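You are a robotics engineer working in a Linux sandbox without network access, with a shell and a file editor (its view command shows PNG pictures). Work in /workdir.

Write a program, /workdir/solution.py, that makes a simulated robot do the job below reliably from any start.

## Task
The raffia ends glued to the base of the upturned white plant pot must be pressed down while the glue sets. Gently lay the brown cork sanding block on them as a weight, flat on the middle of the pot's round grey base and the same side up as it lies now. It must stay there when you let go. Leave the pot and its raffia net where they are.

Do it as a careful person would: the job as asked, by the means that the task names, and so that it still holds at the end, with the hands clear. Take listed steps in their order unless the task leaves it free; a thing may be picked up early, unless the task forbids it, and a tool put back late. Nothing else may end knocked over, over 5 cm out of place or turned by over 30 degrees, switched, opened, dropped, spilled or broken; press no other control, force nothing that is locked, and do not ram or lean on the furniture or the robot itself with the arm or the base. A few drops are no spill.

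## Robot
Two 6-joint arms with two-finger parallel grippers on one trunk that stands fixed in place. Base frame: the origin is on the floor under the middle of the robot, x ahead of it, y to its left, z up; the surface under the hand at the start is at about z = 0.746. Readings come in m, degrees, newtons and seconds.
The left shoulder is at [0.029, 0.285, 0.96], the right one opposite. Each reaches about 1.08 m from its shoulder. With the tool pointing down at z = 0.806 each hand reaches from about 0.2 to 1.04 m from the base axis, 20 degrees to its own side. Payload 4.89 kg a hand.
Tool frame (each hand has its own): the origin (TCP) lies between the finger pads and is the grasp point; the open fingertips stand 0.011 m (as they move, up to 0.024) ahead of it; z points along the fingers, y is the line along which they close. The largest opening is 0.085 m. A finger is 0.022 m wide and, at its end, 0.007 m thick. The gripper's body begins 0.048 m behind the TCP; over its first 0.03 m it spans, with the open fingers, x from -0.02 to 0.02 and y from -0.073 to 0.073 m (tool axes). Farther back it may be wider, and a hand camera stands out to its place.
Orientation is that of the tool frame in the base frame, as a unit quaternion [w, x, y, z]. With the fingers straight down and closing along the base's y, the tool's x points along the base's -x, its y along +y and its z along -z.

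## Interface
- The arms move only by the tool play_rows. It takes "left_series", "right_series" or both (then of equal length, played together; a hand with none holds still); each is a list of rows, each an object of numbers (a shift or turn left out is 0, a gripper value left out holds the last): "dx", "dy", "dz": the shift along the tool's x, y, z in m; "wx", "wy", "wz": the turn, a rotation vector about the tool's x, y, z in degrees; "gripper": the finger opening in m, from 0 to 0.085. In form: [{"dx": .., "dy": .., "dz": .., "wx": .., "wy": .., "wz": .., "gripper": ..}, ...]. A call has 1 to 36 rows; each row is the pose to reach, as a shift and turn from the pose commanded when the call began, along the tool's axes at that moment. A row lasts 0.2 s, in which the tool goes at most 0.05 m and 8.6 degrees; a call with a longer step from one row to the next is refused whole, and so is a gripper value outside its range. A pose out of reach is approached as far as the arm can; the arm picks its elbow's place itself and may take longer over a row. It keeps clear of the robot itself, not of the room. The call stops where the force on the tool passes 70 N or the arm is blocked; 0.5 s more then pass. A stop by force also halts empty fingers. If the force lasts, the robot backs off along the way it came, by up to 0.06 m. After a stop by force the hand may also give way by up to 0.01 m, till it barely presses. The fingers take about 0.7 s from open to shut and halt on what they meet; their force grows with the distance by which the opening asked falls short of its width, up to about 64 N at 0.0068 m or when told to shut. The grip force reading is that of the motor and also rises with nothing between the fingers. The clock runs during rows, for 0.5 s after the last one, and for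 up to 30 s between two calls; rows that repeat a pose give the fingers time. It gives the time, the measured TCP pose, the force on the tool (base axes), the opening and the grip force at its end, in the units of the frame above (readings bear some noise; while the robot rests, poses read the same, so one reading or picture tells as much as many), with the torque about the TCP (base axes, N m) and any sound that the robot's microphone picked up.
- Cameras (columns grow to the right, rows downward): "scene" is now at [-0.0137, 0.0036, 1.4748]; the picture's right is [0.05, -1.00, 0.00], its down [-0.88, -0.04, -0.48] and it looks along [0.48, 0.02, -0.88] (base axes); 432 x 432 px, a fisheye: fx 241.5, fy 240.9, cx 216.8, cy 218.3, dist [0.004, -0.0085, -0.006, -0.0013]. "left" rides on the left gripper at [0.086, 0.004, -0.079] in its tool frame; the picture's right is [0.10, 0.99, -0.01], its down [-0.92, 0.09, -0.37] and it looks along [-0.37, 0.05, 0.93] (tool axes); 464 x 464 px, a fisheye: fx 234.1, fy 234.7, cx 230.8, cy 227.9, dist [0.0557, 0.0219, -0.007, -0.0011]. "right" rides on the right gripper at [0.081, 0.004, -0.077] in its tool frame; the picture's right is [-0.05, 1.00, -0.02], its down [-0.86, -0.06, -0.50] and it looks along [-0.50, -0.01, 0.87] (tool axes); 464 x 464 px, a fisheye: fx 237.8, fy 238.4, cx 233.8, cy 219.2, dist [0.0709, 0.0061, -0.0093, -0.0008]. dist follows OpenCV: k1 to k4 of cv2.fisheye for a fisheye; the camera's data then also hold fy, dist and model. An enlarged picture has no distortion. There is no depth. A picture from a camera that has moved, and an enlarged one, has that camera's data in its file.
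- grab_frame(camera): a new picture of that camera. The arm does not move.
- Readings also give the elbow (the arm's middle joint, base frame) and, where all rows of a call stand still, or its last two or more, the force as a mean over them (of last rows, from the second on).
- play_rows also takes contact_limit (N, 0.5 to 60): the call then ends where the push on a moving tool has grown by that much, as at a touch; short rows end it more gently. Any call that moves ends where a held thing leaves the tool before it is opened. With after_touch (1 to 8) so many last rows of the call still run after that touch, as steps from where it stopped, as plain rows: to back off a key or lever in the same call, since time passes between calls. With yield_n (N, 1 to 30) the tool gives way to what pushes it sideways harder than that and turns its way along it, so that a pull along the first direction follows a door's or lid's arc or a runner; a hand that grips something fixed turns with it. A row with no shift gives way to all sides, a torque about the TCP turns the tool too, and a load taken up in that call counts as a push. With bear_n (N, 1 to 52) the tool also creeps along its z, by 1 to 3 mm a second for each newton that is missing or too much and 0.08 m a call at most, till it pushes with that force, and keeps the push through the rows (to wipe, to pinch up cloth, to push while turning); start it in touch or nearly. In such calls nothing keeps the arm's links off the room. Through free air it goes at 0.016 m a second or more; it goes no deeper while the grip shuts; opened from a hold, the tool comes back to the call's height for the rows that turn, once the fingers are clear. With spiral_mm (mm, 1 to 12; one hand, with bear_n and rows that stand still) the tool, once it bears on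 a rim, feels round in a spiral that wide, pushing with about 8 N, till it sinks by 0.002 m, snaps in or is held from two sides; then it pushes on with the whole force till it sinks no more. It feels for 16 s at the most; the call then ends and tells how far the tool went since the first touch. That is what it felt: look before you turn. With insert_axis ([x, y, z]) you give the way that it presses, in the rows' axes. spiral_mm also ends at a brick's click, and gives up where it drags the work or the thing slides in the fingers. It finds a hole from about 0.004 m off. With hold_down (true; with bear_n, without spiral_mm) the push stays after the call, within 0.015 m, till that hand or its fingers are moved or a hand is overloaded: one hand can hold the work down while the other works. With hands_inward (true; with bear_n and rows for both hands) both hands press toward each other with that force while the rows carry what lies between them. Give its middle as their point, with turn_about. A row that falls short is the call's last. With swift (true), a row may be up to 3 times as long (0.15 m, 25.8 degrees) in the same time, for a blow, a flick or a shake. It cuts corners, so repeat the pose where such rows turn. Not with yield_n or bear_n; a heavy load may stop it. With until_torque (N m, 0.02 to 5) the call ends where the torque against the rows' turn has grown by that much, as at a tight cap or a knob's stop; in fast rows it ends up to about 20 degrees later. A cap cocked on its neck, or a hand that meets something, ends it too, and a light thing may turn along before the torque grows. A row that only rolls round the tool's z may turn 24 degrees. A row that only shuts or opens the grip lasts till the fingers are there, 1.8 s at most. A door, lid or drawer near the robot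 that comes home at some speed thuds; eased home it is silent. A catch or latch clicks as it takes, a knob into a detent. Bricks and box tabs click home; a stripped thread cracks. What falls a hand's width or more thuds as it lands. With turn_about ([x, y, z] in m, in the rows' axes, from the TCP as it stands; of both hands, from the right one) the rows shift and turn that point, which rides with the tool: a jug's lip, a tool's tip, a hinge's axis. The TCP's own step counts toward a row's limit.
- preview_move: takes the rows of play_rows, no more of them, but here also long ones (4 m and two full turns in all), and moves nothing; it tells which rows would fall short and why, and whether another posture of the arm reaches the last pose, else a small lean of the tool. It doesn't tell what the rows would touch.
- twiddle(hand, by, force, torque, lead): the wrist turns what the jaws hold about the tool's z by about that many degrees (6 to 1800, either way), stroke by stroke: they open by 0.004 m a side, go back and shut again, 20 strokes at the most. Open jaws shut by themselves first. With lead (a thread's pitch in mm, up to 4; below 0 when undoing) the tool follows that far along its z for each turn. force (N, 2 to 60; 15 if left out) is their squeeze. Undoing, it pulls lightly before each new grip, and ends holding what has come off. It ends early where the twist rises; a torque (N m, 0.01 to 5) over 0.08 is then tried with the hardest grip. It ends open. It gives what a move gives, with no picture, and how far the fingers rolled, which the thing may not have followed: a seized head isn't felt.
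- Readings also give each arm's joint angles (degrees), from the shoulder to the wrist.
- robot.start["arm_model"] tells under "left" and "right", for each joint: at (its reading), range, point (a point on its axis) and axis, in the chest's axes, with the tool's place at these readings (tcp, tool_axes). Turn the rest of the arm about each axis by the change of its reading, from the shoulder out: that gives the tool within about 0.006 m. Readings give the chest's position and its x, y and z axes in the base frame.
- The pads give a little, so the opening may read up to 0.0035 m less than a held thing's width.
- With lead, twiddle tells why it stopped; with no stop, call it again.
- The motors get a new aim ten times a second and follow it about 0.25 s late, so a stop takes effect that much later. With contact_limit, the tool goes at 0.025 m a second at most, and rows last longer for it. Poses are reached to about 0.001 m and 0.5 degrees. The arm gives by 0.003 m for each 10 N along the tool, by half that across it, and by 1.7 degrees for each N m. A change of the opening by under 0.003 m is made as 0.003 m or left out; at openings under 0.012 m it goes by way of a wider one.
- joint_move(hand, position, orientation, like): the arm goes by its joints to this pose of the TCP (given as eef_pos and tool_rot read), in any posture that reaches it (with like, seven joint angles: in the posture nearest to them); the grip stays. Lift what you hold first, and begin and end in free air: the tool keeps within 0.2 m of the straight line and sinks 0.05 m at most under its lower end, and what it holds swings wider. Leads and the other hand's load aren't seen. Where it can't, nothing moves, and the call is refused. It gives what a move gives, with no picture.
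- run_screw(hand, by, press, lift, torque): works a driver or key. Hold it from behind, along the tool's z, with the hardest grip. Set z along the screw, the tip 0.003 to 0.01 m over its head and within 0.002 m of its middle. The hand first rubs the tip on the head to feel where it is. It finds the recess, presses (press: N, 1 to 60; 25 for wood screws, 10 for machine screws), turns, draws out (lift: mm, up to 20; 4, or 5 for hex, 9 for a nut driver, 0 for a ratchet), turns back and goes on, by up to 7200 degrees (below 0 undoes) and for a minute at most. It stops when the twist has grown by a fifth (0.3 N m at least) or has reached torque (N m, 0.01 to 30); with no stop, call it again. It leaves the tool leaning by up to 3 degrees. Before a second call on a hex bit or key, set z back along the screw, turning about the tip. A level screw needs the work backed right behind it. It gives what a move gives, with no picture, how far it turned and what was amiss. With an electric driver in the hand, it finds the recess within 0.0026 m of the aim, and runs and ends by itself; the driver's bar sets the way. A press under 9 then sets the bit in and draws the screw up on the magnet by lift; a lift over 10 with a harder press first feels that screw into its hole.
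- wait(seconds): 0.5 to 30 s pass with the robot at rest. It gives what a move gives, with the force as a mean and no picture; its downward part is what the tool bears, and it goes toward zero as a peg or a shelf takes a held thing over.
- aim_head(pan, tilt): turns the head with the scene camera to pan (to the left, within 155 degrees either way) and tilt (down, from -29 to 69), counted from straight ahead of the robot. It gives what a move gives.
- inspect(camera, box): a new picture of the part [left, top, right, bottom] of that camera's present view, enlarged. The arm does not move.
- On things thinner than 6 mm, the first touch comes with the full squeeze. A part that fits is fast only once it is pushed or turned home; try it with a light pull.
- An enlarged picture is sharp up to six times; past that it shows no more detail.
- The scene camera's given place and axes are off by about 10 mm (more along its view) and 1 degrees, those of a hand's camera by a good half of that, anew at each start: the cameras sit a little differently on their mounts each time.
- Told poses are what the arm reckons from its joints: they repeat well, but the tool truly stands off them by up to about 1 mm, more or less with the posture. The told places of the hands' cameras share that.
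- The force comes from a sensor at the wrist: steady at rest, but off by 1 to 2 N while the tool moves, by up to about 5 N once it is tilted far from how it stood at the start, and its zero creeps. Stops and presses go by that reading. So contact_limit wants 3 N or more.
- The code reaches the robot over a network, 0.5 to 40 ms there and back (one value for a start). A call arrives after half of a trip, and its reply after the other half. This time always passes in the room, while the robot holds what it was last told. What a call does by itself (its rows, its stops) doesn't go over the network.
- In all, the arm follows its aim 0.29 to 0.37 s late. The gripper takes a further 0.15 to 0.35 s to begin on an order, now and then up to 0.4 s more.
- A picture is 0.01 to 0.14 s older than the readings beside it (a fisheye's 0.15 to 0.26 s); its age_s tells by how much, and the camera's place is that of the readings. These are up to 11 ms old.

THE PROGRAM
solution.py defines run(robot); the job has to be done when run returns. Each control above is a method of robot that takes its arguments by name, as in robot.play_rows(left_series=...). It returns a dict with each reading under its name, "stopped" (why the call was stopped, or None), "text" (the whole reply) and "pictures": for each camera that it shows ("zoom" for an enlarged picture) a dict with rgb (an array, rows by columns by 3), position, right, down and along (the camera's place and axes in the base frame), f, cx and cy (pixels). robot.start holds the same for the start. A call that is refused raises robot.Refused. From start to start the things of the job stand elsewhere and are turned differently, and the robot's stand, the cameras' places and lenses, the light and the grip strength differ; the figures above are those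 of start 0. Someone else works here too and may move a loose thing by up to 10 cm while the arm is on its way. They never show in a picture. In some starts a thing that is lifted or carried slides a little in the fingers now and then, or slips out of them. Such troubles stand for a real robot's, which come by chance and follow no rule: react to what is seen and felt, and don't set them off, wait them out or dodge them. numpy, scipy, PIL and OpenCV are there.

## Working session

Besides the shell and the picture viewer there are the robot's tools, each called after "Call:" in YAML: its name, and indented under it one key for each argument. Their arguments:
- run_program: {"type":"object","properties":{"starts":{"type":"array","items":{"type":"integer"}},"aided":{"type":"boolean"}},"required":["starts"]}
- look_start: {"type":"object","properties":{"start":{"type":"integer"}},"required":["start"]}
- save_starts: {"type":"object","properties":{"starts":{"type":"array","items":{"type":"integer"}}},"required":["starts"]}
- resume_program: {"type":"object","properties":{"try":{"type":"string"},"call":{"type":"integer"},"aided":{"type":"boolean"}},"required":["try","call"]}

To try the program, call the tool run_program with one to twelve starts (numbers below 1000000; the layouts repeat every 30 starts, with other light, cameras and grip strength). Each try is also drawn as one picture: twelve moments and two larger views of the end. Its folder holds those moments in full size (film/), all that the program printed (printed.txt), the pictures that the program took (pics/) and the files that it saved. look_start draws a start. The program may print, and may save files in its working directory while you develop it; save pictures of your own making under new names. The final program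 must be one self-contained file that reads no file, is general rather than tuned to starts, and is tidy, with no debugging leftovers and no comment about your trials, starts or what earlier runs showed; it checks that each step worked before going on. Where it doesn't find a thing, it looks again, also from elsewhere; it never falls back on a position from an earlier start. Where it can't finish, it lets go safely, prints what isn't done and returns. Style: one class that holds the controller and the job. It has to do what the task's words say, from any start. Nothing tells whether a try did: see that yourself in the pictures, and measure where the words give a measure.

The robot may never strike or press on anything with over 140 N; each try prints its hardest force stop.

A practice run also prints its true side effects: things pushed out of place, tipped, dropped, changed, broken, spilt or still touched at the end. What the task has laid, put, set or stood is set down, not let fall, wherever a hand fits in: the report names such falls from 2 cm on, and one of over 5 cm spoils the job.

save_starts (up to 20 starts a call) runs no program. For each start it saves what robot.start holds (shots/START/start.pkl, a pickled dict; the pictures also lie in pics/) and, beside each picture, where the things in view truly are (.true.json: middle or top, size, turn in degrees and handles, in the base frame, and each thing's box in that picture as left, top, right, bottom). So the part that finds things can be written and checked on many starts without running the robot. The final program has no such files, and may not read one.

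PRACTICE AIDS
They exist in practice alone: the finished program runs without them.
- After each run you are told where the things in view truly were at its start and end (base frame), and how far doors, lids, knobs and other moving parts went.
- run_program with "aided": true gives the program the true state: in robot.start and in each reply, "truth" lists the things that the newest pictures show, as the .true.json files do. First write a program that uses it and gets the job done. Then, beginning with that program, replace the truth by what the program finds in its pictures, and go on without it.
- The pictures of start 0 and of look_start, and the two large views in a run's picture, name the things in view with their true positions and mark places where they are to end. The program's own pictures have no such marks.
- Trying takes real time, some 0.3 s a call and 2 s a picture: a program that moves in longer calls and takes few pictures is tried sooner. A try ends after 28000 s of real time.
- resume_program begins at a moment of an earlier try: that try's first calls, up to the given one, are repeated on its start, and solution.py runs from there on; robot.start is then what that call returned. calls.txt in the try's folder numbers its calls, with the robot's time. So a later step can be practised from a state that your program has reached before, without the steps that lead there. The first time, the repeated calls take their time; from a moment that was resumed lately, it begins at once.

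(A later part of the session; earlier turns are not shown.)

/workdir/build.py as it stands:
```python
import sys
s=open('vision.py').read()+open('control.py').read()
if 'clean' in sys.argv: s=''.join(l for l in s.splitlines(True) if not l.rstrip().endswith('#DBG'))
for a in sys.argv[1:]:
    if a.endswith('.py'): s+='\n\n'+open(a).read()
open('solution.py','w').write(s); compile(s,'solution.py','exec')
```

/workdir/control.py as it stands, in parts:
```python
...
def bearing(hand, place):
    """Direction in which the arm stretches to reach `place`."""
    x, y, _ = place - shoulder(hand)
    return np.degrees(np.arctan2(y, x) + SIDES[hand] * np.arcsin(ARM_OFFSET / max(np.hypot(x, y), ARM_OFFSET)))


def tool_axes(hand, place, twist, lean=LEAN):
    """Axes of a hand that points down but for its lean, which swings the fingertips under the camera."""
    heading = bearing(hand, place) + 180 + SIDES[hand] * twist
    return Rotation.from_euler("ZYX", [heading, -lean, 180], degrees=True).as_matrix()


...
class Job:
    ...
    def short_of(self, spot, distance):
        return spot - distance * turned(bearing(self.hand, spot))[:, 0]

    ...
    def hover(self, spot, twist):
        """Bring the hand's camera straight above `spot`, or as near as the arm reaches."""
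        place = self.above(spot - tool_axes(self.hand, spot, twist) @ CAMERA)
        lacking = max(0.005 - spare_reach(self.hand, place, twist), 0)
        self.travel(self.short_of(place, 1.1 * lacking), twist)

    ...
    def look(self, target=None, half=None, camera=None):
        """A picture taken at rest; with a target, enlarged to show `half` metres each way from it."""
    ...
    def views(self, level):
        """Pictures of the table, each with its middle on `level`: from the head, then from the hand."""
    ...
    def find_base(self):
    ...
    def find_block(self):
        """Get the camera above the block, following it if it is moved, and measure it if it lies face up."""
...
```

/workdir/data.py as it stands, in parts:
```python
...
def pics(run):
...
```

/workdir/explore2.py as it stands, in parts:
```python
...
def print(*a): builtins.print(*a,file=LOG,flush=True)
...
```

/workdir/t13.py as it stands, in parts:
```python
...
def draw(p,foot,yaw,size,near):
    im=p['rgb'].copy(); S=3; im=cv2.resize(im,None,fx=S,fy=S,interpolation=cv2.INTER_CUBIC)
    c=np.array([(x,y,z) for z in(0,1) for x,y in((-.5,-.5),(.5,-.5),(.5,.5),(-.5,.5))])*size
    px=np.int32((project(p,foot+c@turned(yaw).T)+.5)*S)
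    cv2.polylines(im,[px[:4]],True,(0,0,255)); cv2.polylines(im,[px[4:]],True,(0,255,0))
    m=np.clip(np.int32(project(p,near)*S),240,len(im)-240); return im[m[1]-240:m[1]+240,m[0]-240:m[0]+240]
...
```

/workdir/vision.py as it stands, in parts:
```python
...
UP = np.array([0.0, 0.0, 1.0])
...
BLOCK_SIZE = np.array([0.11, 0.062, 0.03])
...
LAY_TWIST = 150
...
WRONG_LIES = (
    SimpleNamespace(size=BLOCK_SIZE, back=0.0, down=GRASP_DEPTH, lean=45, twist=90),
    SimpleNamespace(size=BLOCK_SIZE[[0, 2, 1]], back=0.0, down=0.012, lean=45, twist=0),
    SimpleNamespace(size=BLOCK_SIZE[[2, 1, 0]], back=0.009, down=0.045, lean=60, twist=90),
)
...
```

```bash
cd /workdir && grep -n -B6 -A1 "SETBACK" runs/015_start31/out.txt | cut -c1-230 | head -70; echo ======; grep -E "BOX|SETBACK|BASE " runs/015_start8/out.txt | cut -c1-150 | head -40
```

```text
31-72.9 SIGHT [ 0.7188 -0.1028  0.7743] [0.0001 0.0003 0.0001] [ 0.0015 -0.0028  1.    ] 223
32-73.9 play 1 [0.7187, -0.1025, 0.7707] [-0.4, -0.9, -0.1] 0.0852 0.0 [22.2, 54.8, 0.0, 75.7, 148.1, 65.4, 127.0] None
33-76.3 play 2 [0.7187, -0.1025, 0.7712] [0.0, -0.9, -0.3] 0.0624 79.2 [22.2, 54.8, 0.0, 75.4, 147.5, 65.2, 127.0] None
34-78.0 play 5 [0.7188, -0.1026, 0.7911] [0.0, -0.8, -1.1] 0.0624 79.5 [22.2, 53.0, 0.0, 75.7, 146.5, 65.4, 127.0] None
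35-81.6 play 15 [0.7188, -0.1024, 1.0015] [-0.3, -0.9, -0.9] 0.0619 78.3 [22.1, 39.3, 0.0, 66.5, 123.1, 65.2, 127.0] None
36-84.1 play 14 [0.6907, 0.0669, 1.0012] [0.2, -1.2, -0.6] 0.0552 0.2 [11.7, 22.2, 0.0, 95.7, 141.4, 69.8, 141.1] stopped in row 10 (left hand): the held thing left the tool; the commanded pose is now the measured one
37:84.1 SETBACK stopped in row 10 (left hand): the held thing left the tool; the commanded pose is now the measured one
38-85.1 play 1 [0.6908, 0.0671, 1.0011] [0.3, -1.3, -0.4] 0.0852 0.1 [11.7, 22.2, 0.0, 95.7, 141.4, 69.8, 141.1] None
--
62-143.2 play 5 [0.6971, 0.0522, 1.0019] [-0.1, -0.8, -0.5] 0.0852 0.1 [13.8, 23.6, 0.0, 93.6, 142.0, 72.8, 148.0] None
63-144.2 BOX (array([0.7239, 0.0225, 0.7435]), 75.0, 0.03) 0.5661308169364929
64-150.9 BLOCK None None 0.06257187945734914 223
65-154.4 play 14 [0.7235, 0.0226, 1.0015] [-1.0, -0.9, -0.5] 0.0852 0.1 [7.8, 37.2, 0.0, 69.8, 100.3, 45.3, 80.2] None
66-159.9 play 24 [0.7241, 0.0224, 0.8837] [-1.1, -0.8, -0.5] 0.0852 0.1 [7.8, 44.2, 0.0, 75.8, 112.5, 45.5, 79.5] None
67-163.3 play 23 [0.7244, 0.0229, 0.8239] [-0.4, -0.7, 1.3] 0.0852 1.1 [7.7, 48.8, 0.0, 77.6, 118.9, 45.4, 79.4] stopped in row 15 (left hand): the force on the tool changed by as much as was asked; the commanded pose now lies on 
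68:163.3 SETBACK stopped in row 15 (left hand): the force on the tool changed by as much as was asked; the commanded pose now lies on the row's line, as far along as the tool got
69-164.2 play 1 [0.7244, 0.0229, 0.8241] [-0.6, -0.6, 0.5] 0.0852 0.6 [7.7, 48.7, 0.0, 77.8, 119.2, 45.4, 79.4] None
--
98-247.1 play 4 [0.677, 0.139, 1.0016] [0.0, -1.1, -0.4] 0.0852 0.0 [6.9, 16.4, 0.0, 104.1, 145.4, 73.1, 147.7] None
99-251.8 play 20 [0.6778, 0.1394, 1.0014] [-1.1, 0.4, -0.4] 0.0852 0.0 [8.2, 41.1, 0.0, 52.4, 66.2, 76.8, 23.3] None
100-256.5 play 20 [0.6771, 0.1398, 1.0024] [0.1, 0.3, -0.5] 0.0852 0.1 [23.1, 32.0, 0.0, 72.1, 96.7, 119.2, -75.0] None
101-258.7 play 8 [0.7239, 0.0228, 1.0004] [0.6, -0.3, -0.9] 0.0852 0.1 [33.2, 51.2, 0.0, 43.2, 79.4, 133.2, -69.0] None
102-264.2 play 24 [0.7248, 0.0221, 0.883] [0.5, -0.3, -0.6] 0.0852 0.0 [33.2, 55.1, 0.0, 53.4, 94.3, 133.1, -69.1] None
103-267.6 play 23 [0.7241, 0.0224, 0.8237] [0.4, -0.4, 0.2] 0.0852 0.6 [33.2, 58.8, 0.0, 55.3, 99.4, 132.8, -69.3] stopped in row 14 (left hand): the force on the tool changed by as much as was asked; the commanded pose now lies o
104:267.6 SETBACK stopped in row 14 (left hand): the force on the tool changed by as much as was asked; the commanded pose now lies on the row's line, as far along as the tool got
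105-268.4 play 1 [0.7241, 0.0223, 0.8238] [0.4, -0.3, -0.3] 0.0852 0.2 [33.2, 58.7, 0.0, 55.4, 99.6, 132.9, -69.3] None
--
136-361.2 play 4 [0.6776, 0.1397, 1.0017] [0.4, -1.6, -0.7] 0.0852 0.0 [6.8, 16.4, 0.0, 104.2, 145.8, 72.8, 147.9] None
137-365.9 play 20 [0.6778, 0.14, 1.0015] [-1.1, 0.3, -0.3] 0.0852 0.0 [8.2, 41.3, 0.0, 52.0, 65.7, 76.9, 23.8] None
138-370.5 play 20 [0.6775, 0.1393, 1.0018] [0.3, -0.2, -0.7] 0.0852 0.1 [23.2, 32.0, 0.0, 72.2, 97.1, 119.4, -75.5] None
139-372.8 play 8 [0.7242, 0.0237, 1.002] [0.2, -0.1, -0.6] 0.0852 0.1 [33.1, 51.1, 0.0, 43.0, 79.3, 132.8, -69.2] None
140-378.2 play 24 [0.7243, 0.0238, 0.8835] [0.6, 0.0, -0.7] 0.0852 0.1 [33.1, 55.1, 0.0, 53.3, 93.8, 133.1, -69.0] None
141-381.7 play 23 [0.7244, 0.024, 0.8238] [0.3, 0.0, 1.0] 0.0852 0.6 [33.1, 58.7, 0.0, 55.5, 99.6, 133.1, -69.1] stopped in row 15 (left hand): the force on the tool changed by as much as was asked; the commanded pose now lies on 
142:381.7 SETBACK stopped in row 15 (left hand): the force on the tool changed by as much as was asked; the commanded pose now lies on the row's line, as far along as the tool got
143-382.5 play 1 [0.7244, 0.024, 0.8239] [0.4, -0.1, -0.6] 0.0852 0.2 [33.1, 58.6, 0.0, 55.6, 99.7, 133.1, -69.1] None
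--
177-486.1 play 4 [0.6779, 0.1396, 1.0014] [0.5, -1.3, -0.9] 0.0852 0.0 [6.8, 16.5, 0.0, 103.9, 145.3, 72.8, 147.7] None
178-490.8 play 20 [0.6777, 0.1395, 1.0017] [-0.9, 0.2, -0.6] 0.0852 0.2 [8.3, 40.9, 0.0, 52.6, 66.6, 77.0, 23.7] None
179-495.4 play 20 [0.6774, 0.1393, 1.001] [0.4, 0.1, -0.7] 0.0852 0.2 [23.2, 32.2, 0.0, 72.0, 96.7, 119.3, -75.1] None
180-497.6 play 8 [0.7236, 0.0225, 1.0022] [0.5, 0.0, -0.9] 0.0852 0.0 [33.2, 50.7, 0.0, 43.8, 80.1, 133.1, -69.0] None
181-503.1 play 24 [0.7241, 0.0225, 0.8836] [0.8, -0.5, -0.6] 0.0852 0.0 [33.1, 55.4, 0.0, 52.4, 92.8, 132.7, -68.6] None
182-506.6 play 23 [0.7237, 0.0231, 0.8231] [0.8, -0.5, 0.5] 0.0852 0.2 [33.2, 59.0, 0.0, 54.9, 98.7, 133.2, -69.1] stopped in row 15 (left hand): the force on the tool changed by as much as was asked; the commanded pose now lies o
183:506.6 SETBACK stopped in row 15 (left hand): the force on the tool changed by as much as was asked; the commanded pose now lies on the row's line, as far along as the tool got
184-507.4 play 1 [0.7238, 0.0231, 0.8232] [0.7, -0.1, 0.5] 0.0852 0.5 [33.2, 59.0, 0.0, 55.0, 98.9, 133.2, -69.0] None
--
218-611.1 play 4 [0.6779, 0.1393, 1.0008] [0.6, -1.1, -0.9] 0.0852 0.0 [6.7, 16.5, 0.0, 104.1, 145.6, 72.6, 147.4] None
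219-616.0 play 21 [0.6784, 0.1394, 1.002] [-0.7, 0.5, -0.4] 0.0852 0.1 [9.0, 42.5, 0.0, 49.6, 63.9, 78.9, 20.2] None
220-620.6 play 20 [0.6772, 0.1398, 1.0011] [0.6, -0.2, -0.8] 0.0852 0.0 [23.1, 31.3, 0.0, 73.7, 99.2, 119.3, -78.6] None
221-622.8 play 8 [0.7246, 0.0232, 1.002] [0.6, -0.5, -0.9] 0.0852 0.1 [33.3, 49.3, 0.0, 47.1, 84.3, 133.9, -72.8] None
222-628.3 play 24 [0.7247, 0.0238, 0.8834] [0.9, -0.4, -0.7] 0.0852 0.1 [33.3, 54.0, 0.0, 56.2, 98.2, 133.9, -72.8] None
223-631.8 play 23 [0.724, 0.0238, 0.8234] [0.3, -0.6, 1.1] 0.0852 1.1 [33.3, 57.7, 0.0, 58.2, 103.7, 133.8, -72.9] stopped in row 15 (left hand): the force on the tool changed by as much as was asked; the commanded pose now lies o
224:631.8 SETBACK stopped in row 15 (left hand): the force on the tool changed by as much as was asked; the commanded pose now lies on the row's line, as far along as the tool got
225-632.6 play 1 [0.7239, 0.0238, 0.8236] [0.5, -0.3, 0.7] 0.0852 0.7 [33.3, 57.7, 0.0, 58.3, 103.9, 133.9, -72.8] None
--
256-726.0 play 4 [0.6775, 0.1398, 1.0009] [0.8, -1.2, -0.6] 0.0852 0.2 [6.7, 16.4, 0.0, 104.4, 146.1, 72.6, 147.9] None
257-730.7 play 20 [0.6774, 0.1391, 1.0014] [-0.8, 0.2, -0.2] 0.0852 0.0 [8.3, 41.5, 0.0, 51.7, 65.5, 77.1, 23.7] None
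258-735.3 play 20 [0.6772, 0.14, 1.002] [0.4, 0.0, -0.7] 0.0852 0.1 [23.0, 32.0, 0.0, 72.3, 97.0, 119.1, -74.9] None
259-737.6 play 8 [0.7248, 0.0211, 1.0012] [0.6, -0.3, -0.5] 0.0852 0.1 [33.2, 51.4, 0.0, 42.5, 79.2, 132.9, -69.1] None
260-743.0 play 24 [0.7252, 0.0213, 0.8823] [0.6, -0.4, -0.7] 0.0852 0.1 [33.2, 55.6, 0.0, 52.4, 93.2, 132.9, -69.1] None
261-746.5 play 23 [0.7254, 0.0214, 0.824] [0.6, -0.7, 0.9] 0.0852 0.6 [33.2, 59.0, 0.0, 54.8, 99.2, 133.0, -69.1] stopped in row 15 (left hand): the force on the tool changed by as much as was asked; the commanded pose now lies on
262:746.5 SETBACK stopped in row 15 (left hand): the force on the tool changed by as much as was asked; the commanded pose now lies on the row's line, as far along as the tool got
263-747.4 play 1 [0.7255, 0.0214, 0.8242] [0.5, -0.2, 0.3] 0.0852 0.2 [33.2, 59.0, 0.0, 55.0, 99.5, 133.1, -69.0] None
--
297-852.3 play 4 [0.6777, 0.1388, 1.0018] [0.4, -1.1, -0.5] 0.0852 0.0 [6.8, 16.5, 0.0, 103.6, 144.7, 72.7, 147.4] None
298-856.9 play 20 [0.6773, 0.1385, 1.0014] [-0.9, 0.3, -0.3] 0.0852 0.0 [8.4, 40.7, 0.0, 53.0, 67.0, 77.1, 23.8] None
299-861.5 play 20 [0.6773, 0.1399, 1.0017] [0.2, 0.1, -0.4] 0.0852 0.0 [23.0, 32.1, 0.0, 72.0, 96.6, 119.0, -75.5] None
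300-863.8 play 8 [0.7247, 0.0232, 1.0016] [0.6, -0.1, -0.6] 0.0852 0.2 [33.1, 51.0, 0.0, 43.3, 79.7, 133.0, -69.1] None
301-869.2 play 24 [0.7247, 0.0235, 0.8832] [0.4, -0.2, -0.8] 0.0852 0.2 [33.1, 55.2, 0.0, 53.1, 93.7, 133.1, -69.2] None
302-872.6 play 23 [0.7245, 0.0234, 0.8236] [0.3, -0.6, 0.5] 0.0852 0.9 [33.1, 58.8, 0.0, 55.2, 99.3, 133.0, -69.2] stopped in row 14 (left hand): the force on the tool changed by as much as was asked; the commanded pose now lies o
303:872.6 SETBACK stopped in row 14 (left hand): the force on the tool changed by as much as was asked; the commanded pose now lies on the row's line, as far along as the tool got
======
9.4 SPOTBASE [0.92 0.03 0.92] (0.24891729652881622, 0.16819263)
32.1 OUTBASE [0.9329 0.0395 0.92  ] (0.9111111111111111, 0.05328167341442539)
35.1 OUTBASE [0.9284 0.0386 0.92  ] (0.9722222222222222, 0.0634874884630443)
35.1 BASE [0.9286 0.0394 0.9268] 0.000817404526751566
89.7 SETBACK test drop
184.6 BOX (array([0.7625, 0.0281, 0.754 ]), 75.0, 0.062) 0.8377669453620911
195.7 BOX (array([0.7621, 0.0261, 0.754 ]), 78.0, 0.062) 0.7624194025993347
213.7 SETBACK stopped in row 12 (left hand): the force on the tool changed by as much as was asked; the commanded pose now lies on the row's line, as 
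329.5 BOX (array([0.7615, 0.0263, 0.754 ]), 78.0, 0.062) 0.8099032640457153
348.1 SETBACK stopped in row 13 (left hand): the force on the tool changed by as much as was asked; the commanded pose now lies on the row's line, as 
464.7 BOX (array([0.7613, 0.0263, 0.754 ]), 78.0, 0.062) 0.8037903308868408
482.8 SETBACK stopped in row 13 (left hand): the force on the tool changed by as much as was asked; the commanded pose now lies on the row's line, as 
598.9 BOX (array([0.7615, 0.0263, 0.754 ]), 78.0, 0.062) 0.8291102647781372
617.6 SETBACK stopped in row 15 (left hand): the force on the tool changed by as much as was asked; the commanded pose now lies on the row's line, as 
734.7 BOX (array([0.7613, 0.0263, 0.754 ]), 78.0, 0.062) 0.8161906003952026
754.2 SETBACK stopped in row 16 (left hand): the force on the tool changed by as much as was asked; the commanded pose now lies on the row's line, as 
871.1 BOX (array([0.7615, 0.0263, 0.754 ]), 78.0, 0.062) 0.8339226245880127
890.7 SETBACK stopped in row 18 (left hand): the force on the tool changed by as much as was asked; the commanded pose now lies on the row's line, as 
1001.1 BOX (array([0.7614, 0.0283, 0.754 ]), 78.0, 0.062) 0.8060511350631714
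1021.2 SETBACK stopped in row 19 (left hand): the force on the tool changed by as much as was asked; the commanded pose now lies on the row's line, as
1132.0 BOX (array([0.7633, 0.0279, 0.754 ]), 78.0, 0.062) 0.8027955293655396
1151.7 SETBACK stopped in row 19 (left hand): the force on the tool changed by as much as was asked; the commanded pose now lies on the row's line, as
1263.0 BOX (array([0.7619, 0.0268, 0.754 ]), 78.0, 0.062) 0.8496233820915222
1333.8 SETBACK the block had fallen over
1433.0 BOX (array([0.6771, 0.1126, 0.754 ]), 72.0, 0.11) 0.683150589466095
1500.5 SETBACK the block had fallen over
```

```bash
cd /workdir && grep -B4 "SETBACK" runs/015_start7/out.txt | cut -c1-170 | head -80
```

```text
89.5 play 5 [0.636, -0.0888, 0.798] [-0.7, 0.6, -1.6] 0.0619 20.4 [33.4, 45.5, 0.0, 94.5, 169.5, 96.3, -169.1] None
93.1 play 15 [0.6364, -0.0892, 1.0095] [0.4, -0.2, -1.6] 0.0619 20.8 [33.4, 28.1, 0.0, 86.9, 144.6, 96.3, -169.1] None
98.3 play 23 [0.6108, 0.0201, 1.0094] [0.8, 1.3, 1.2] 0.0619 20.7 [32.7, 39.7, 0.0, 55.4, 75.0, 113.0, -47.2] None
102.7 play 22 [0.5902, 0.1134, 1.0104] [-0.2, -0.4, -2.8] 0.0544 0.1 [12.1, 30.6, 0.0, 68.2, 71.1, 77.1, 23.4] stopped in row 20 (left hand): the held thing left the tool
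102.7 SETBACK stopped in row 20 (left hand): the held thing left the tool; the commanded pose is now the measured one
--
135.8 play 2 [0.6018, 0.0874, 0.7786] [0.0, 0.1, 2.0] 0.0626 18.4 [22.3, 37.8, 0.0, 117.7, 184.7, 97.6, -166.8] None
137.4 play 5 [0.6024, 0.0873, 0.7984] [0.5, 0.5, -1.1] 0.0626 18.5 [22.0, 35.1, 0.0, 117.9, 182.4, 96.8, -167.3] None
141.0 play 15 [0.6023, 0.087, 1.0093] [0.8, 0.3, -0.9] 0.0626 18.1 [22.3, 12.2, 0.0, 109.4, 150.7, 97.6, -166.8] None
145.4 play 20 [0.5884, 0.1363, 1.0093] [1.0, 0.8, 1.0] 0.0551 0.1 [24.5, 27.6, 0.0, 74.8, 82.6, 113.1, -46.9] stopped in row 20 (left hand): the held thing left the tool;
145.4 SETBACK stopped in row 20 (left hand): the held thing left the tool; the commanded pose is now the measured one
--
184.7 play 12 [0.5617, 0.232, 1.0099] [0.1, -0.3, -1.8] 0.0619 18.0 [-2.3, -3.5, 0.0, 125.3, 146.3, 72.1, 145.5] None
185.7 RECHECK [-0.002   0.0006  0.    ] (0.7388888888888889, 0.06084164990445791)
187.3 play 4 [0.641, 0.2222, 1.0099] [-0.4, 0.7, -1.6] 0.0619 17.7 [-1.0, 7.5, 0.0, 113.8, 146.1, 72.3, 146.8] None
188.7 play 1 [0.6414, 0.2227, 1.0098] [-0.2, 1.0, -1.2] 0.07 0.1 [-1.0, 7.6, 0.0, 113.8, 146.0, 72.3, 146.8] None
188.7 SETBACK test drop
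--
222.6 play 5 [0.6385, 0.2131, 0.7985] [0.7, 0.6, -0.5] 0.0626 18.8 [10.3, 44.9, 0.0, 76.5, 92.5, 98.0, -14.2] None
226.2 play 15 [0.639, 0.213, 1.0093] [0.3, 0.4, -1.5] 0.0626 18.7 [10.3, 35.2, 0.0, 60.6, 66.8, 98.0, -14.2] None
230.0 play 16 [0.6015, 0.2223, 1.0092] [-0.1, 0.2, -3.7] 0.0626 17.8 [-3.8, 17.3, 0.0, 89.8, 88.9, 65.9, 51.1] None
234.0 play 16 [0.5615, 0.2308, 1.0104] [0.2, 0.4, -1.4] 0.0551 0.0 [-2.3, -3.5, 0.0, 125.0, 145.5, 71.8, 145.4] stopped in row 16 (left hand): the held thing left the too
234.0 SETBACK stopped in row 16 (left hand): the held thing left the tool; the commanded pose is now the measured one
--
265.3 play 4 [0.5625, 0.2315, 1.0096] [0.2, 0.6, -2.4] 0.0619 18.4 [-2.1, -3.4, 0.0, 125.4, 146.9, 72.5, 146.0] None
266.4 RECHECK [-0.0001  0.0015  0.    ] (0.8166666666666667, 0.060435784121117005)
267.6 SIGHT [0.5623 0.2316 0.9991] [-0.0002  0.0002 -0.0104] [ 0.006  -0.0173  0.9998] 200
267.6 LEVEL [-0.0054  0.0001  0.0089] 30.898185838836945
267.6 SETBACK the block has slid in the fingers
--
316.6 play 1 [0.5626, 0.2317, 0.7778] [0.4, 0.4, -0.8] 0.0853 0.1 [-2.4, 30.4, 0.0, 135.9, 190.9, 71.9, 146.3] None
318.8 play 2 [0.5626, 0.2317, 0.7779] [0.0, 0.5, -0.8] 0.0626 18.6 [-2.4, 30.4, 0.0, 135.9, 190.9, 71.9, 146.3] None
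320.4 play 5 [0.5627, 0.2318, 0.7982] [-0.8, 0.7, -1.7] 0.0626 18.5 [-2.2, 26.6, 0.0, 135.9, 187.1, 72.4, 146.3] None
323.6 play 15 [0.5616, 0.2317, 0.9884] [-0.3, 0.0, -1.6] 0.0551 0.1 [-2.2, -1.6, 0.0, 127.2, 150.2, 72.4, 146.3] stopped in row 14 (left hand): the held thing left the to
323.6 SETBACK stopped in row 14 (left hand): the held thing left the tool; the commanded pose is now the measured one
--
348.8 play 1 [0.5588, 0.2532, 0.7775] [-0.2, 0.6, -0.1] 0.0853 0.0 [1.1, 31.3, 0.0, 137.5, 198.1, 84.5, 169.9] None
351.1 play 2 [0.5587, 0.2531, 0.7777] [-0.2, 0.9, 0.6] 0.0619 18.3 [1.1, 31.3, 0.0, 137.5, 198.1, 84.4, 169.7] None
352.7 play 5 [0.5591, 0.2532, 0.7974] [0.3, 0.3, -1.8] 0.0619 17.9 [0.6, 27.4, 0.0, 137.8, 194.4, 83.5, 169.1] None
355.0 play 15 [0.5588, 0.2526, 0.9223] [-0.4, 0.4, -1.4] 0.052 0.0 [1.1, 5.9, 0.0, 134.0, 169.5, 84.4, 169.8] stopped in row 9 (left hand): the held thing left the tool; 
355.0 SETBACK stopped in row 9 (left hand): the held thing left the tool; the commanded pose is now the measured one
--
378.0 play 1 [0.5574, 0.2538, 0.7784] [0.8, 0.5, -0.5] 0.0853 0.0 [1.4, 31.2, 0.0, 137.8, 198.6, 85.2, 172.0] None
379.6 play 2 [0.5573, 0.2539, 0.7789] [0.4, 0.7, 1.1] 0.0632 23.6 [1.4, 31.2, 0.0, 137.8, 198.7, 85.3, 172.0] None
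381.2 play 5 [0.5579, 0.2541, 0.7977] [0.3, 0.9, -0.5] 0.0632 23.5 [1.3, 27.5, 0.0, 137.8, 194.9, 85.2, 172.0] None
382.5 play 15 [0.5569, 0.2541, 0.8549] [-0.3, 0.8, -0.1] 0.0544 0.0 [1.3, 16.7, 0.0, 137.2, 183.5, 85.2, 172.0] stopped in row 5 (left hand): the held thing left the tool
382.5 SETBACK stopped in row 5 (left hand): the held thing left the tool; the commanded pose is now the measured one
--
406.6 play 1 [0.5644, 0.2526, 0.7783] [0.4, 0.5, -0.4] 0.0853 0.1 [1.6, 31.7, 0.0, 136.7, 198.3, 85.5, 172.2] None
408.4 play 2 [0.5644, 0.2527, 0.7788] [0.7, 0.5, 1.8] 0.0636 24.1 [1.7, 31.6, 0.0, 136.7, 198.4, 85.6, 172.2] None
410.0 play 5 [0.5641, 0.252, 0.7981] [-0.3, 1.0, -1.3] 0.0636 24.7 [1.7, 27.9, 0.0, 136.8, 194.6, 85.6, 172.3] None
411.5 play 15 [0.5641, 0.2519, 0.8698] [0.3, 0.3, -0.6] 0.0544 0.0 [1.7, 15.0, 0.0, 135.7, 180.6, 85.5, 172.3] stopped in row 6 (left hand): the held thing left the tool;
411.5 SETBACK stopped in row 6 (left hand): the held thing left the tool; the commanded pose is now the measured one
--
449.7 play 2 [0.5605, 0.254, 0.7783] [1.0, 0.9, 0.4] 0.0629 22.3 [5.8, 31.9, 0.0, 135.8, 197.6, 94.6, -171.8] None
451.9 play 5 [0.5607, 0.2533, 0.7993] [-0.4, 1.6, 3.6] 0.0619 25.0 [6.1, 28.0, 0.0, 135.7, 193.4, 95.2, -171.8] None
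455.5 play 15 [0.5614, 0.2537, 1.0084] [-0.1, 1.1, -0.1] 0.0619 17.7 [5.8, -2.4, 0.0, 125.9, 153.1, 94.6, -171.8] None
459.5 play 19 [0.5622, 0.247, 1.0088] [0.9, 0.2, 1.0] 0.0513 0.0 [15.9, 16.8, 0.0, 91.1, 91.5, 115.7, -56.3] stopped in row 18 (left hand): the held thing left the tool; 
459.5 SETBACK stopped in row 18 (left hand): the held thing left the tool; the commanded pose is now the measured one
--
487.3 play 1 [0.5651, 0.2495, 0.7784] [-0.4, 0.7, -2.7] 0.0853 0.0 [-9.8, 27.0, 0.0, 127.9, 157.4, 60.2, 95.1] None
489.6 play 2 [0.5651, 0.2495, 0.7784] [0.1, 1.3, -2.5] 0.0619 18.8 [-9.9, 27.0, 0.0, 127.9, 157.3, 60.0, 94.7] None
492.0 play 5 [0.5648, 0.2493, 0.7979] [-0.9, 0.0, -3.6] 0.0619 17.9 [-9.9, 24.0, 0.0, 127.4, 153.4, 60.1, 94.8] None
494.3 play 15 [0.5644, 0.2499, 0.929] [-0.1, 0.2, -2.2] 0.052 0.1 [-10.0, 7.3, 0.0, 121.9, 131.8, 60.1, 94.9] stopped in row 10 (left hand): the held thing left the tool;
494.3 SETBACK stopped in row 10 (left hand): the held thing left the tool; the commanded pose is now the measured one
--
527.1 play 1 [0.5621, 0.2312, 1.0095] [0.1, 0.3, -1.0] 0.0619 18.8 [-2.4, -3.4, 0.0, 124.9, 145.4, 71.7, 145.4] None
528.1 RECHECK [-0.0007  0.0012  0.    ] (0.7555555555555555, 0.060416921766184)
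529.3 SIGHT [0.5614 0.232  0.9938] [-0.0007  0.0013 -0.0158] [ 0.0165 -0.0021  0.9999] 195
529.3 LEVEL [-0.009  -0.0007  0.013 ] 30.57968788203695
529.3 SETBACK the block has slid in the fingers
```

View /workdir/runs/015_start31/film.png

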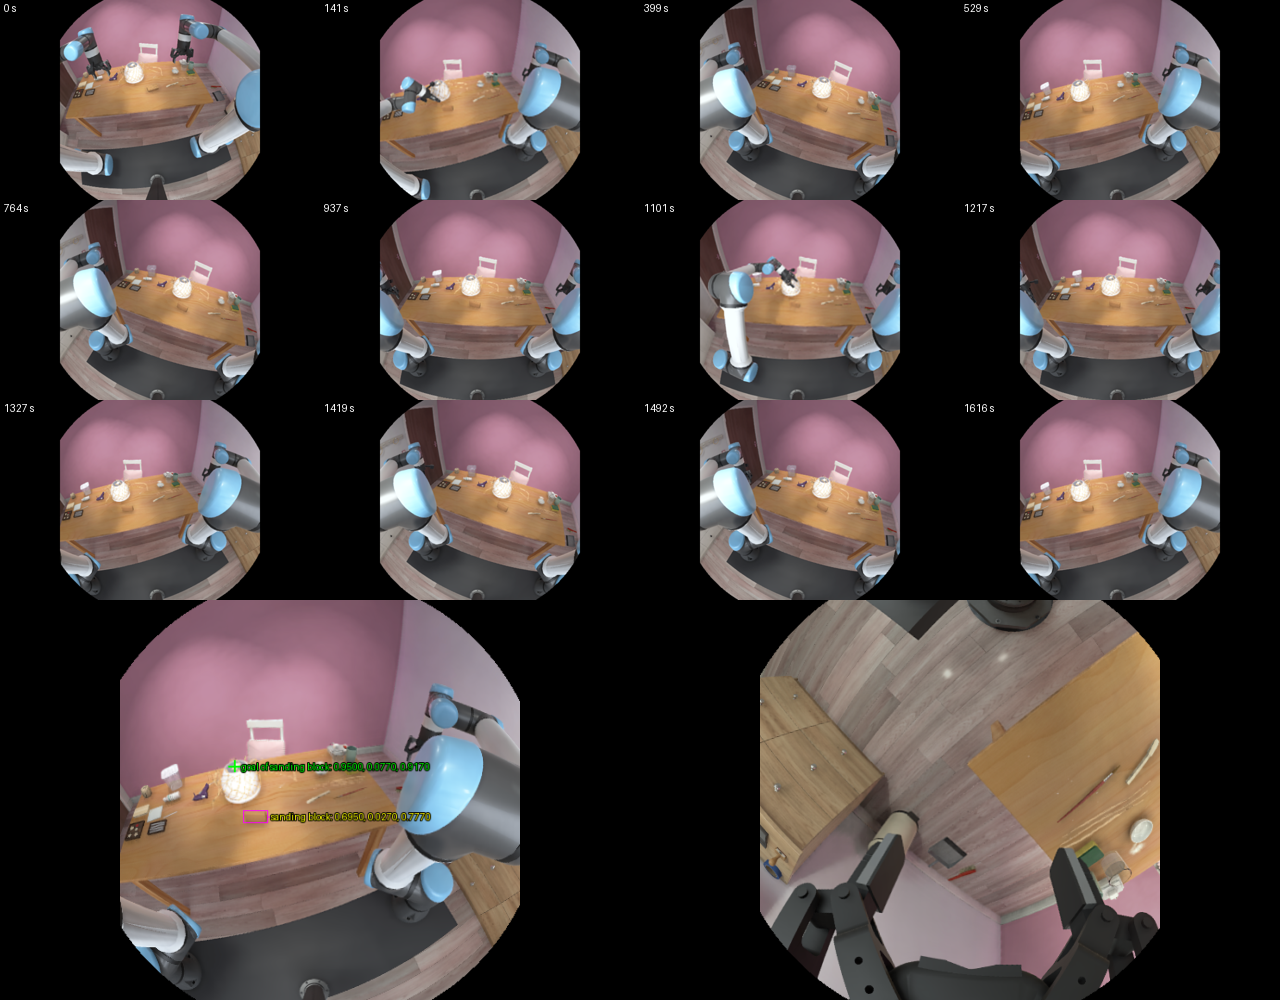

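```bash
cd /workdir && cat > t15.py <<'E'
import sys,glob,re,numpy as np
for f in sorted(glob.glob(f'runs/{sys.argv[1]}*/out.txt')):
    L=open(f).read().splitlines()
    F=[(float(m[1]),float(m[2])) for l in L if (m:=re.search(r'play \d+ \[.*?\] \[.*?\] ([\d.]+) ([\d.]+)',l)) and float(m[2])>4]
    lev=[[round(float(x)*k) for x,k in zip(re.findall(r'-?\d+\.\d*(?:e-?\d+)?',l.split('LEVEL')[1]),(1e3,1e3,1e3,1))] for l in L if 'LEVEL' in l]
    if F: print(f.split('/')[1],'gap,force',np.median(F,0).round(4),'outs',sum('SETBACK' in l and 'left the tool' in l for l in L),lev[-1:])
E
python t15.py 0
```

```text
008_start0 gap,force [ 0.062 61.7  ] outs 0 [[-9, -1, 15, 26]]
008_start1 gap,force [ 0.0621 52.7   ] outs 0 [[4, -1, -3, 29]]
008_start2 gap,force [ 0.0622 28.1   ] outs 0 [[-5, 0, 6, 27]]
008_start6 gap,force [ 0.0623 62.3   ] outs 0 [[2, -1, -4, 29]]
009_start3 gap,force [ 0.062 54.4  ] outs 0 [[2, 0, -3, 30]]
009_start4 gap,force [ 0.062 33.75 ] outs 0 [[-9, 0, 17, 30]]
009_start5 gap,force [ 0.0625 55.7   ] outs 0 [[2, 0, -3, 30]]
009_start7 gap,force [ 0.0619 18.6   ] outs 2 [[2, 0, -3, 31]]
009_start8 gap,force [ 0.0623 28.2   ] outs 0 [[3, -1, -3, 30]]
009_start9 gap,force [ 0.0619 25.75  ] outs 0 [[2, 0, -3, 30]]
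010_start10 gap,force [ 0.0619 57.15  ] outs 0 [[-4, 0, 3, 22]]
010_start11 gap,force [ 0.062 43.85 ] outs 0 [[2, 0, -3, 31]]
010_start12 gap,force [6.21e-02 7.32e+01] outs 0 [[-1, 0, 0, 26]]
010_start13 gap,force [ 0.0619 28.4   ] outs 0 [[2, 0, -3, 31]]
010_start14 gap,force [ 0.062 25.8  ] outs 0 [[-4, 0, 4, 21]]
010_start15 gap,force [ 0.0624 48.4   ] outs 0 [[2, 0, -3, 30]]
010_start30 gap,force [ 0.062 42.1  ] outs 0 [[2, -1, -3, 30]]
010_start31 gap,force [6.190e-02 8.025e+01] outs 0 [[-2, 0, 1, 24]]
010_start32 gap,force [ 0.0619 33.7   ] outs 0 [[2, 0, -4, 29]]
010_start33 gap,force [ 0.0621 59.4   ] outs 0 [[2, 0, -3, 30]]
010_start34 gap,force [ 0.062 37.   ] outs 0 [[2, 0, -3, 30]]
010_start35 gap,force [ 0.0649 60.3   ] outs 0 [[2, 0, -3, 30]]
011_start36 gap,force [6.20e-02 6.53e+01] outs 0 [[2, 0, -4, 30]]
011_start37 gap,force [ 0.062 49.7  ] outs 0 [[2, 0, -4, 30]]
011_start38 gap,force [ 0.0621 29.1   ] outs 0 [[2, 0, -3, 30]]
011_start39 gap,force [6.19e-02 8.89e+01] outs 0 [[1, 0, -3, 30]]
011_start40 gap,force [ 0.062 51.4  ] outs 0 [[2, 0, -3, 30]]
011_start41 gap,force [ 0.0621 39.65  ] outs 2 [[-2, 0, -1, 24]]
011_start42 gap,force [ 0.0624 44.7   ] outs 0 [[3, 0, -3, 29]]
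011_start43 gap,force [6.19e-02 6.33e+01] outs 0 [[2, 0, -3, 30]]
011_start44 gap,force [ 0.0621 45.6   ] outs 0 [[2, 0, -3, 30]]
011_start45 gap,force [ 0.0621 30.5   ] outs 0 [[2, 0, -3, 30]]
011_start60 gap,force [6.24e-02 7.27e+01] outs 0 [[2, 0, -3, 30]]
011_start61 gap,force [ 0.0623 23.5   ] outs 0 [[2, 0, -4, 30]]
012_start0 gap,force [ 0.0623 62.3   ] outs 0 []
012_start1 gap,force [ 0.0621 52.7   ] outs 1 [[0, -1, 0, 28]]
012_start2 gap,force [ 0.0644 24.25  ] outs 2 [[2, 0, -1, 31]]
012_start3 gap,force [6.20e-02 7.07e+01] outs 0 []
012_start4 gap,force [ 0.062 33.5  ] outs 3 []
012_start5 gap,force [ 0.0622 53.8   ] outs 0 [[1, 0, -2, 30]]
012_start6 gap,force [ 0.0623 62.3   ] outs 0 [[1, 0, -2, 30]]
012_start9 gap,force [ 0.0619 22.75  ] outs 0 [[1, 0, -1, 30]]
013_start15 gap,force [ 0.0619 55.7   ] outs 0 []
013_start31 gap,force [6.19e-02 8.02e+01] outs 0 []
013_start40 gap,force [ 0.062 58.8  ] outs 0 []
013_start43 gap,force [6.19e-02 6.34e+01] outs 0 []
014_start10 gap,force [ 0.0619 57.6   ] outs 0 []
014_start15 gap,force [ 0.0619 56.1   ] outs 0 []
014_start31 gap,force [6.190e-02 8.065e+01] outs 0 []
014_start43 gap,force [6.19e-02 6.34e+01] outs 0 []
015_start0 gap,force [ 0.062 56.   ] outs 2 [[1, 0, -2, 30]]
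015_start3 gap,force [6.24e-02 7.04e+01] outs 0 [[2, 0, -3, 30]]
015_start31 gap,force [6.24e-02 7.92e+01] outs 1 []
015_start32 gap,force [ 0.0619 33.9   ] outs 0 [[1, -1, -3, 31]]
015_start7 gap,force [ 0.0619 18.5   ] outs 9 [[2, 0, -3, 31]]
015_start8 gap,force [ 0.0619 27.7   ] outs 0 [[2, 0, -4, 31]]
```

```bash
cd /workdir && cat > t16.py <<'E'
from vision import *; from data import *
from t13 import draw
rows=[]
for run,foot,yaw,k in(('runs/015_start31',[.7239,.0225,.7435],75,0),('runs/015_start8',[.7621,.0261,.754],78,1)):
    P=[p for fn,p,*_ in pics(run) if fn=='find_fallen_block'][:4]
    rows.append([draw(p,np.array(foot),yaw,WRONG_LIES[k].size,np.array(foot)) for p in P])
cv2.imwrite('m.png',np.vstack([np.hstack(r) for r in rows])[...,::-1])
E
python t16.py
```

```text
(no output)
```

View /workdir/m.png

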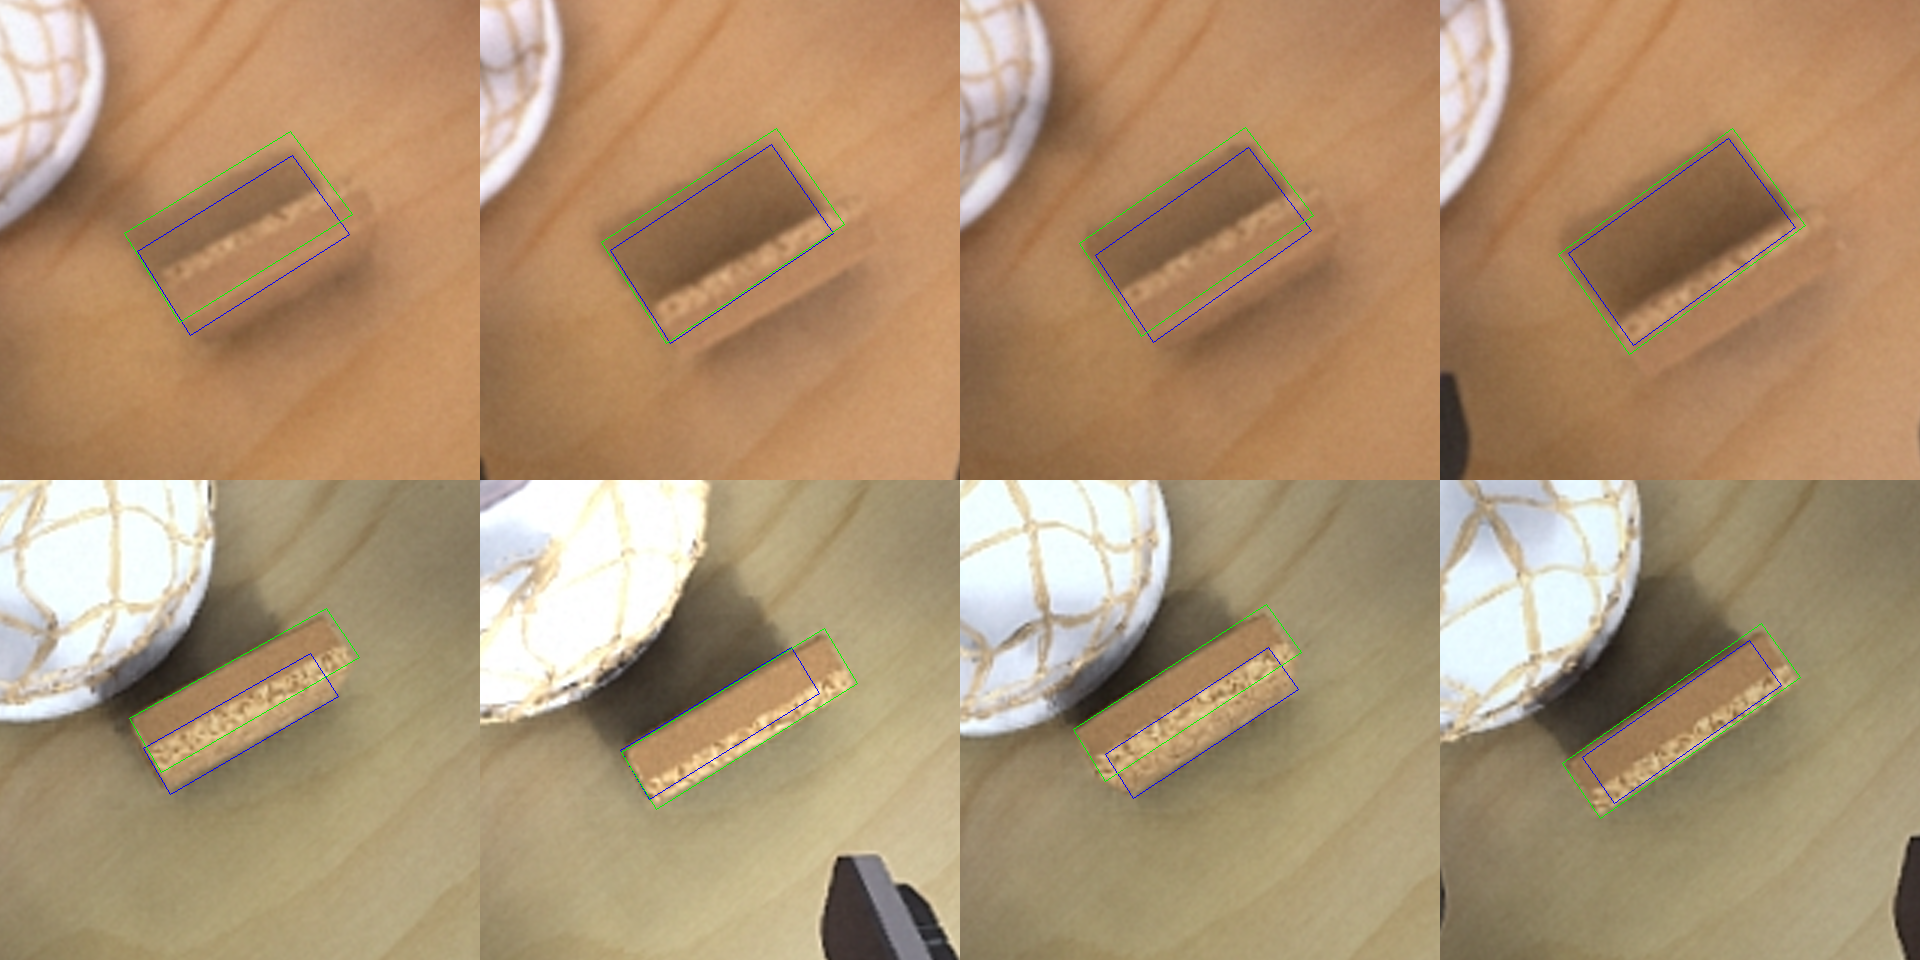

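```bash
cd /workdir && cat > h3.py <<'E'
import pickle
class Test(Job):
    def tumble(self,f,y,lie):
        self.lie=lie; super().tumble(f,y,lie)
    def shoot(self,tag):
        foot=np.array([*self.block[0][:2],self.table]); P=[]; foot-=tool_axes(self.hand,foot,self.landing[0],0)[:,0]*(self.lie.size[2]/2-self.lie.down)
        for d in(.1,0):
            self.hover(self.short_of(foot,d),LAY_TWIST); P+=[self.look(),self.look(foot,.2)]
        P.append(next(self.views(self.table))[0])
        pickle.dump((tag,bearing(self.hand,foot)+180+self.landing[0],foot,P),open('box.pkl','ab')); print(tag,end=' ')
        return foot,bearing(self.hand,foot)+180+self.landing[0]
def run(robot):
    j=Test(robot); j.find_base(); j.find_block(); m,a=j.block; A,B,C=WRONG_LIES
    try:
        j.tumble(m-.03*UP,np.degrees(np.arctan2(a[1,0],a[0,0])),SimpleNamespace(**dict(vars(A),twist=0))); f,y=j.shoot('C')
        j.tumble(f,y+90,SimpleNamespace(size=BLOCK_SIZE[[1,2,0]],back=.015,down=.045,lean=60,twist=90)); f,y=j.shoot('B')
        j.tumble(f,y,B); f,y=j.shoot('C')
        j.tumble(f,y+90,C); f,y=j.shoot('A')
    except RuntimeError as e: print(e)
E
python build.py h3.py
```

```text
(no output)
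```

Call:
run_program:
  starts: [31,30,61,35,38,42]
  aided: true

```text
start 31: the program ran to its end; ended at 78 s after 47 calls; force stops 0; side effects: none; picture: runs/016_start31/film.png
truly, at the start (base frame, m): sanding block middle [0.718, -0.102, 0.761], turned -78.0 degrees; white plant pot base top [0.95, 0.077, 0.917], turned -93.0 degrees
truly, at the end (base frame, m): 
stopped in row 5 (left hand): the held thing left the tool; the commanded pose is now the measured one

start 30: the program ran to its end; ended at 422 s after 284 calls; force stops 0; side effects: none; picture: runs/016_start30/film.png
truly, at the start (base frame, m): sanding block middle [0.509, -0.119, 0.761], turned -178.0 degrees; white plant pot base top [0.884, 0.115, 0.917], turned -87.0 degrees; raffia tail middle [0.785, 0.194, 0.837]; raffia tail middle [0.801, 0.154, 0.853]; raffia tail middle [0.806, 0.116, 0.864]; wooden pressing stick middle [0.686, -0.281, 0.751], turned 30.0 degrees; raffia tail middle [0.808, 0.118, 0.861]; raffia tail middle [0.829, 0.186, 0.866]; raffia tail middle [0.813, 0.204, 0.846]; raffia tail middle [0.823, 0.1, 0.868]; raffia tail middle [0.817, 0.238, 0.81]
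truly, at the end (base frame, m): sanding block middle [0.613, 0.183, 0.761], turned -102.0 degrees; white plant pot base top [0.884, 0.115, 0.917], turned -87.0 degrees; glue stick middle [0.676, 0.646, 0.753], turned 3.0 degrees
C B C A

start 61: the program ran to its end; ended at 85 s after 48 calls; force stops 0; side effects: none; picture: runs/016_start61/film.png
truly, at the start (base frame, m): sanding block middle [0.718, -0.102, 0.761], turned -78.0 degrees; white plant pot base top [0.95, 0.077, 0.917], turned -93.0 degrees; raffia tail middle [0.86, 0.166, 0.837]; raffia tail middle [0.873, 0.087, 0.864]; raffia tail middle [0.871, 0.125, 0.853]; raffia tail middle [0.875, 0.088, 0.861]; wooden pressing stick middle [0.741, -0.319, 0.752], turned 105.0 degrees; raffia tail middle [0.887, 0.069, 0.868]; raffia tail middle [0.902, 0.154, 0.866]; raffia tail middle [0.888, 0.173, 0.846]
truly, at the end (base frame, m): 
stopped in row 8 (left hand): the held thing left the tool; the commanded pose is now the measured one

start 35: the program ran to its end; ended at 429 s after 269 calls; force stops 0; side effects: none; picture: runs/016_start35/film.png
truly, at the start (base frame, m): sanding block middle [0.641, 0.055, 0.768], turned -22.0 degrees; white plant pot base top [0.883, 0.09, 0.924], turned -90.0 degrees; wooden pressing stick middle [0.673, -0.321, 0.759], turned 100.0 degrees; raffia tail middle [0.789, 0.175, 0.844]; raffia tail middle [0.816, 0.183, 0.853]; raffia tail middle [0.831, 0.165, 0.873]; raffia tail middle [0.802, 0.134, 0.86]; raffia tail middle [0.823, 0.217, 0.818]; raffia tail middle [0.806, 0.096, 0.871]; raffia tail middle [0.825, 0.02, 0.858]; raffia tail middle [0.808, 0.098, 0.868]; raffia tail middle [0.847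, 0.198, 0.838]; raffia tail middle [0.852, -0.011, 0.844]; raffia tail middle [0.845, 0.028, 0.868]; raffia tail middle [0.821, 0.079, 0.875]; raffia tail middle [0.9, 0.24, 0.843]
truly, at the end (base frame, m): sanding block middle [0.612, 0.161, 0.768], turned -103.0 degrees; white plant pot base top [0.883, 0.09, 0.924], turned -90.0 degrees; art brush middle [0.656, -0.572, 0.758], turned 131.0 degrees
C B C A

start 38: the program ran to its end; ended at 415 s after 280 calls; force stops 0; side effects: none; picture: runs/016_start38/film.png
truly, at the start (base frame, m): sanding block middle [0.633, 0.097, 0.771], turned -101.0 degrees; white plant pot base top [0.928, 0.037, 0.927], turned -91.0 degrees; raffia tail middle [0.869, -0.032, 0.861]; raffia tail middle [0.889, -0.024, 0.871]; raffia tail middle [0.894, -0.064, 0.847]; raffia tail middle [0.865, 0.027, 0.878]; raffia tail middle [0.85, 0.045, 0.873]; wooden pressing stick middle [0.716, -0.36, 0.761], turned 91.0 degrees; raffia tail middle [0.852, 0.046, 0.871]; raffia tail middle [0.906, 0.018, 0.886]; raffia tail middle [0.847, 0.083, 0.862]; raffia tail middle [0.948, -0.014, 0.882]; raffia tail middle [0.96, -0.072, 0.853]; raffia tail middle [0.957, -0.064, 0.85]; raffia tail middle [0.975, -0.102, 0.839]; raffia tail middle [0.984, -0.056, 0.859]
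truly, at the end (base frame, m): sanding block middle [0.662, 0.121, 0.771], turned -106.0 degrees; white plant pot base top [0.928, 0.037, 0.927], turned -91.0 degrees
C B C A

start 42: the program ran to its end; ended at 433 s after 298 calls; force stops 0; side effects: none; picture: runs/016_start42/film.png
truly, at the start (base frame, m): sanding block middle [0.756, -0.021, 0.764], turned 104.0 degrees; white plant pot base top [0.889, 0.215, 0.92], turned -83.0 degrees; raffia tail middle [0.786, 0.288, 0.84]; raffia tail middle [0.804, 0.25, 0.856]; wooden pressing stick middle [0.723, -0.208, 0.755], turned 110.0 degrees; raffia tail middle [0.812, 0.212, 0.867]; raffia tail middle [0.813, 0.214, 0.864]; raffia tail middle [0.829, 0.283, 0.869]; raffia tail middle [0.812, 0.3, 0.849]; raffia tail middle [0.829, 0.197, 0.871]; raffia tail middle [0.815, 0.334, 0.813]; raffia tail middle [0.841, 0.318, 0.833]; raffia tail middle [0.84, 0.139, 0.854]; raffia tail middle [0.87, 0.193, 0.88]; raffia tail middle [0.859, 0.149, 0.864]
truly, at the end (base frame, m): sanding block middle [0.613, 0.25, 0.764], turned 85.0 degrees; white plant pot base top [0.889, 0.215, 0.92], turned -83.0 degrees; glue stick middle [0.65, 0.733, 0.756], turned 7.0 degrees
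C B C A
```

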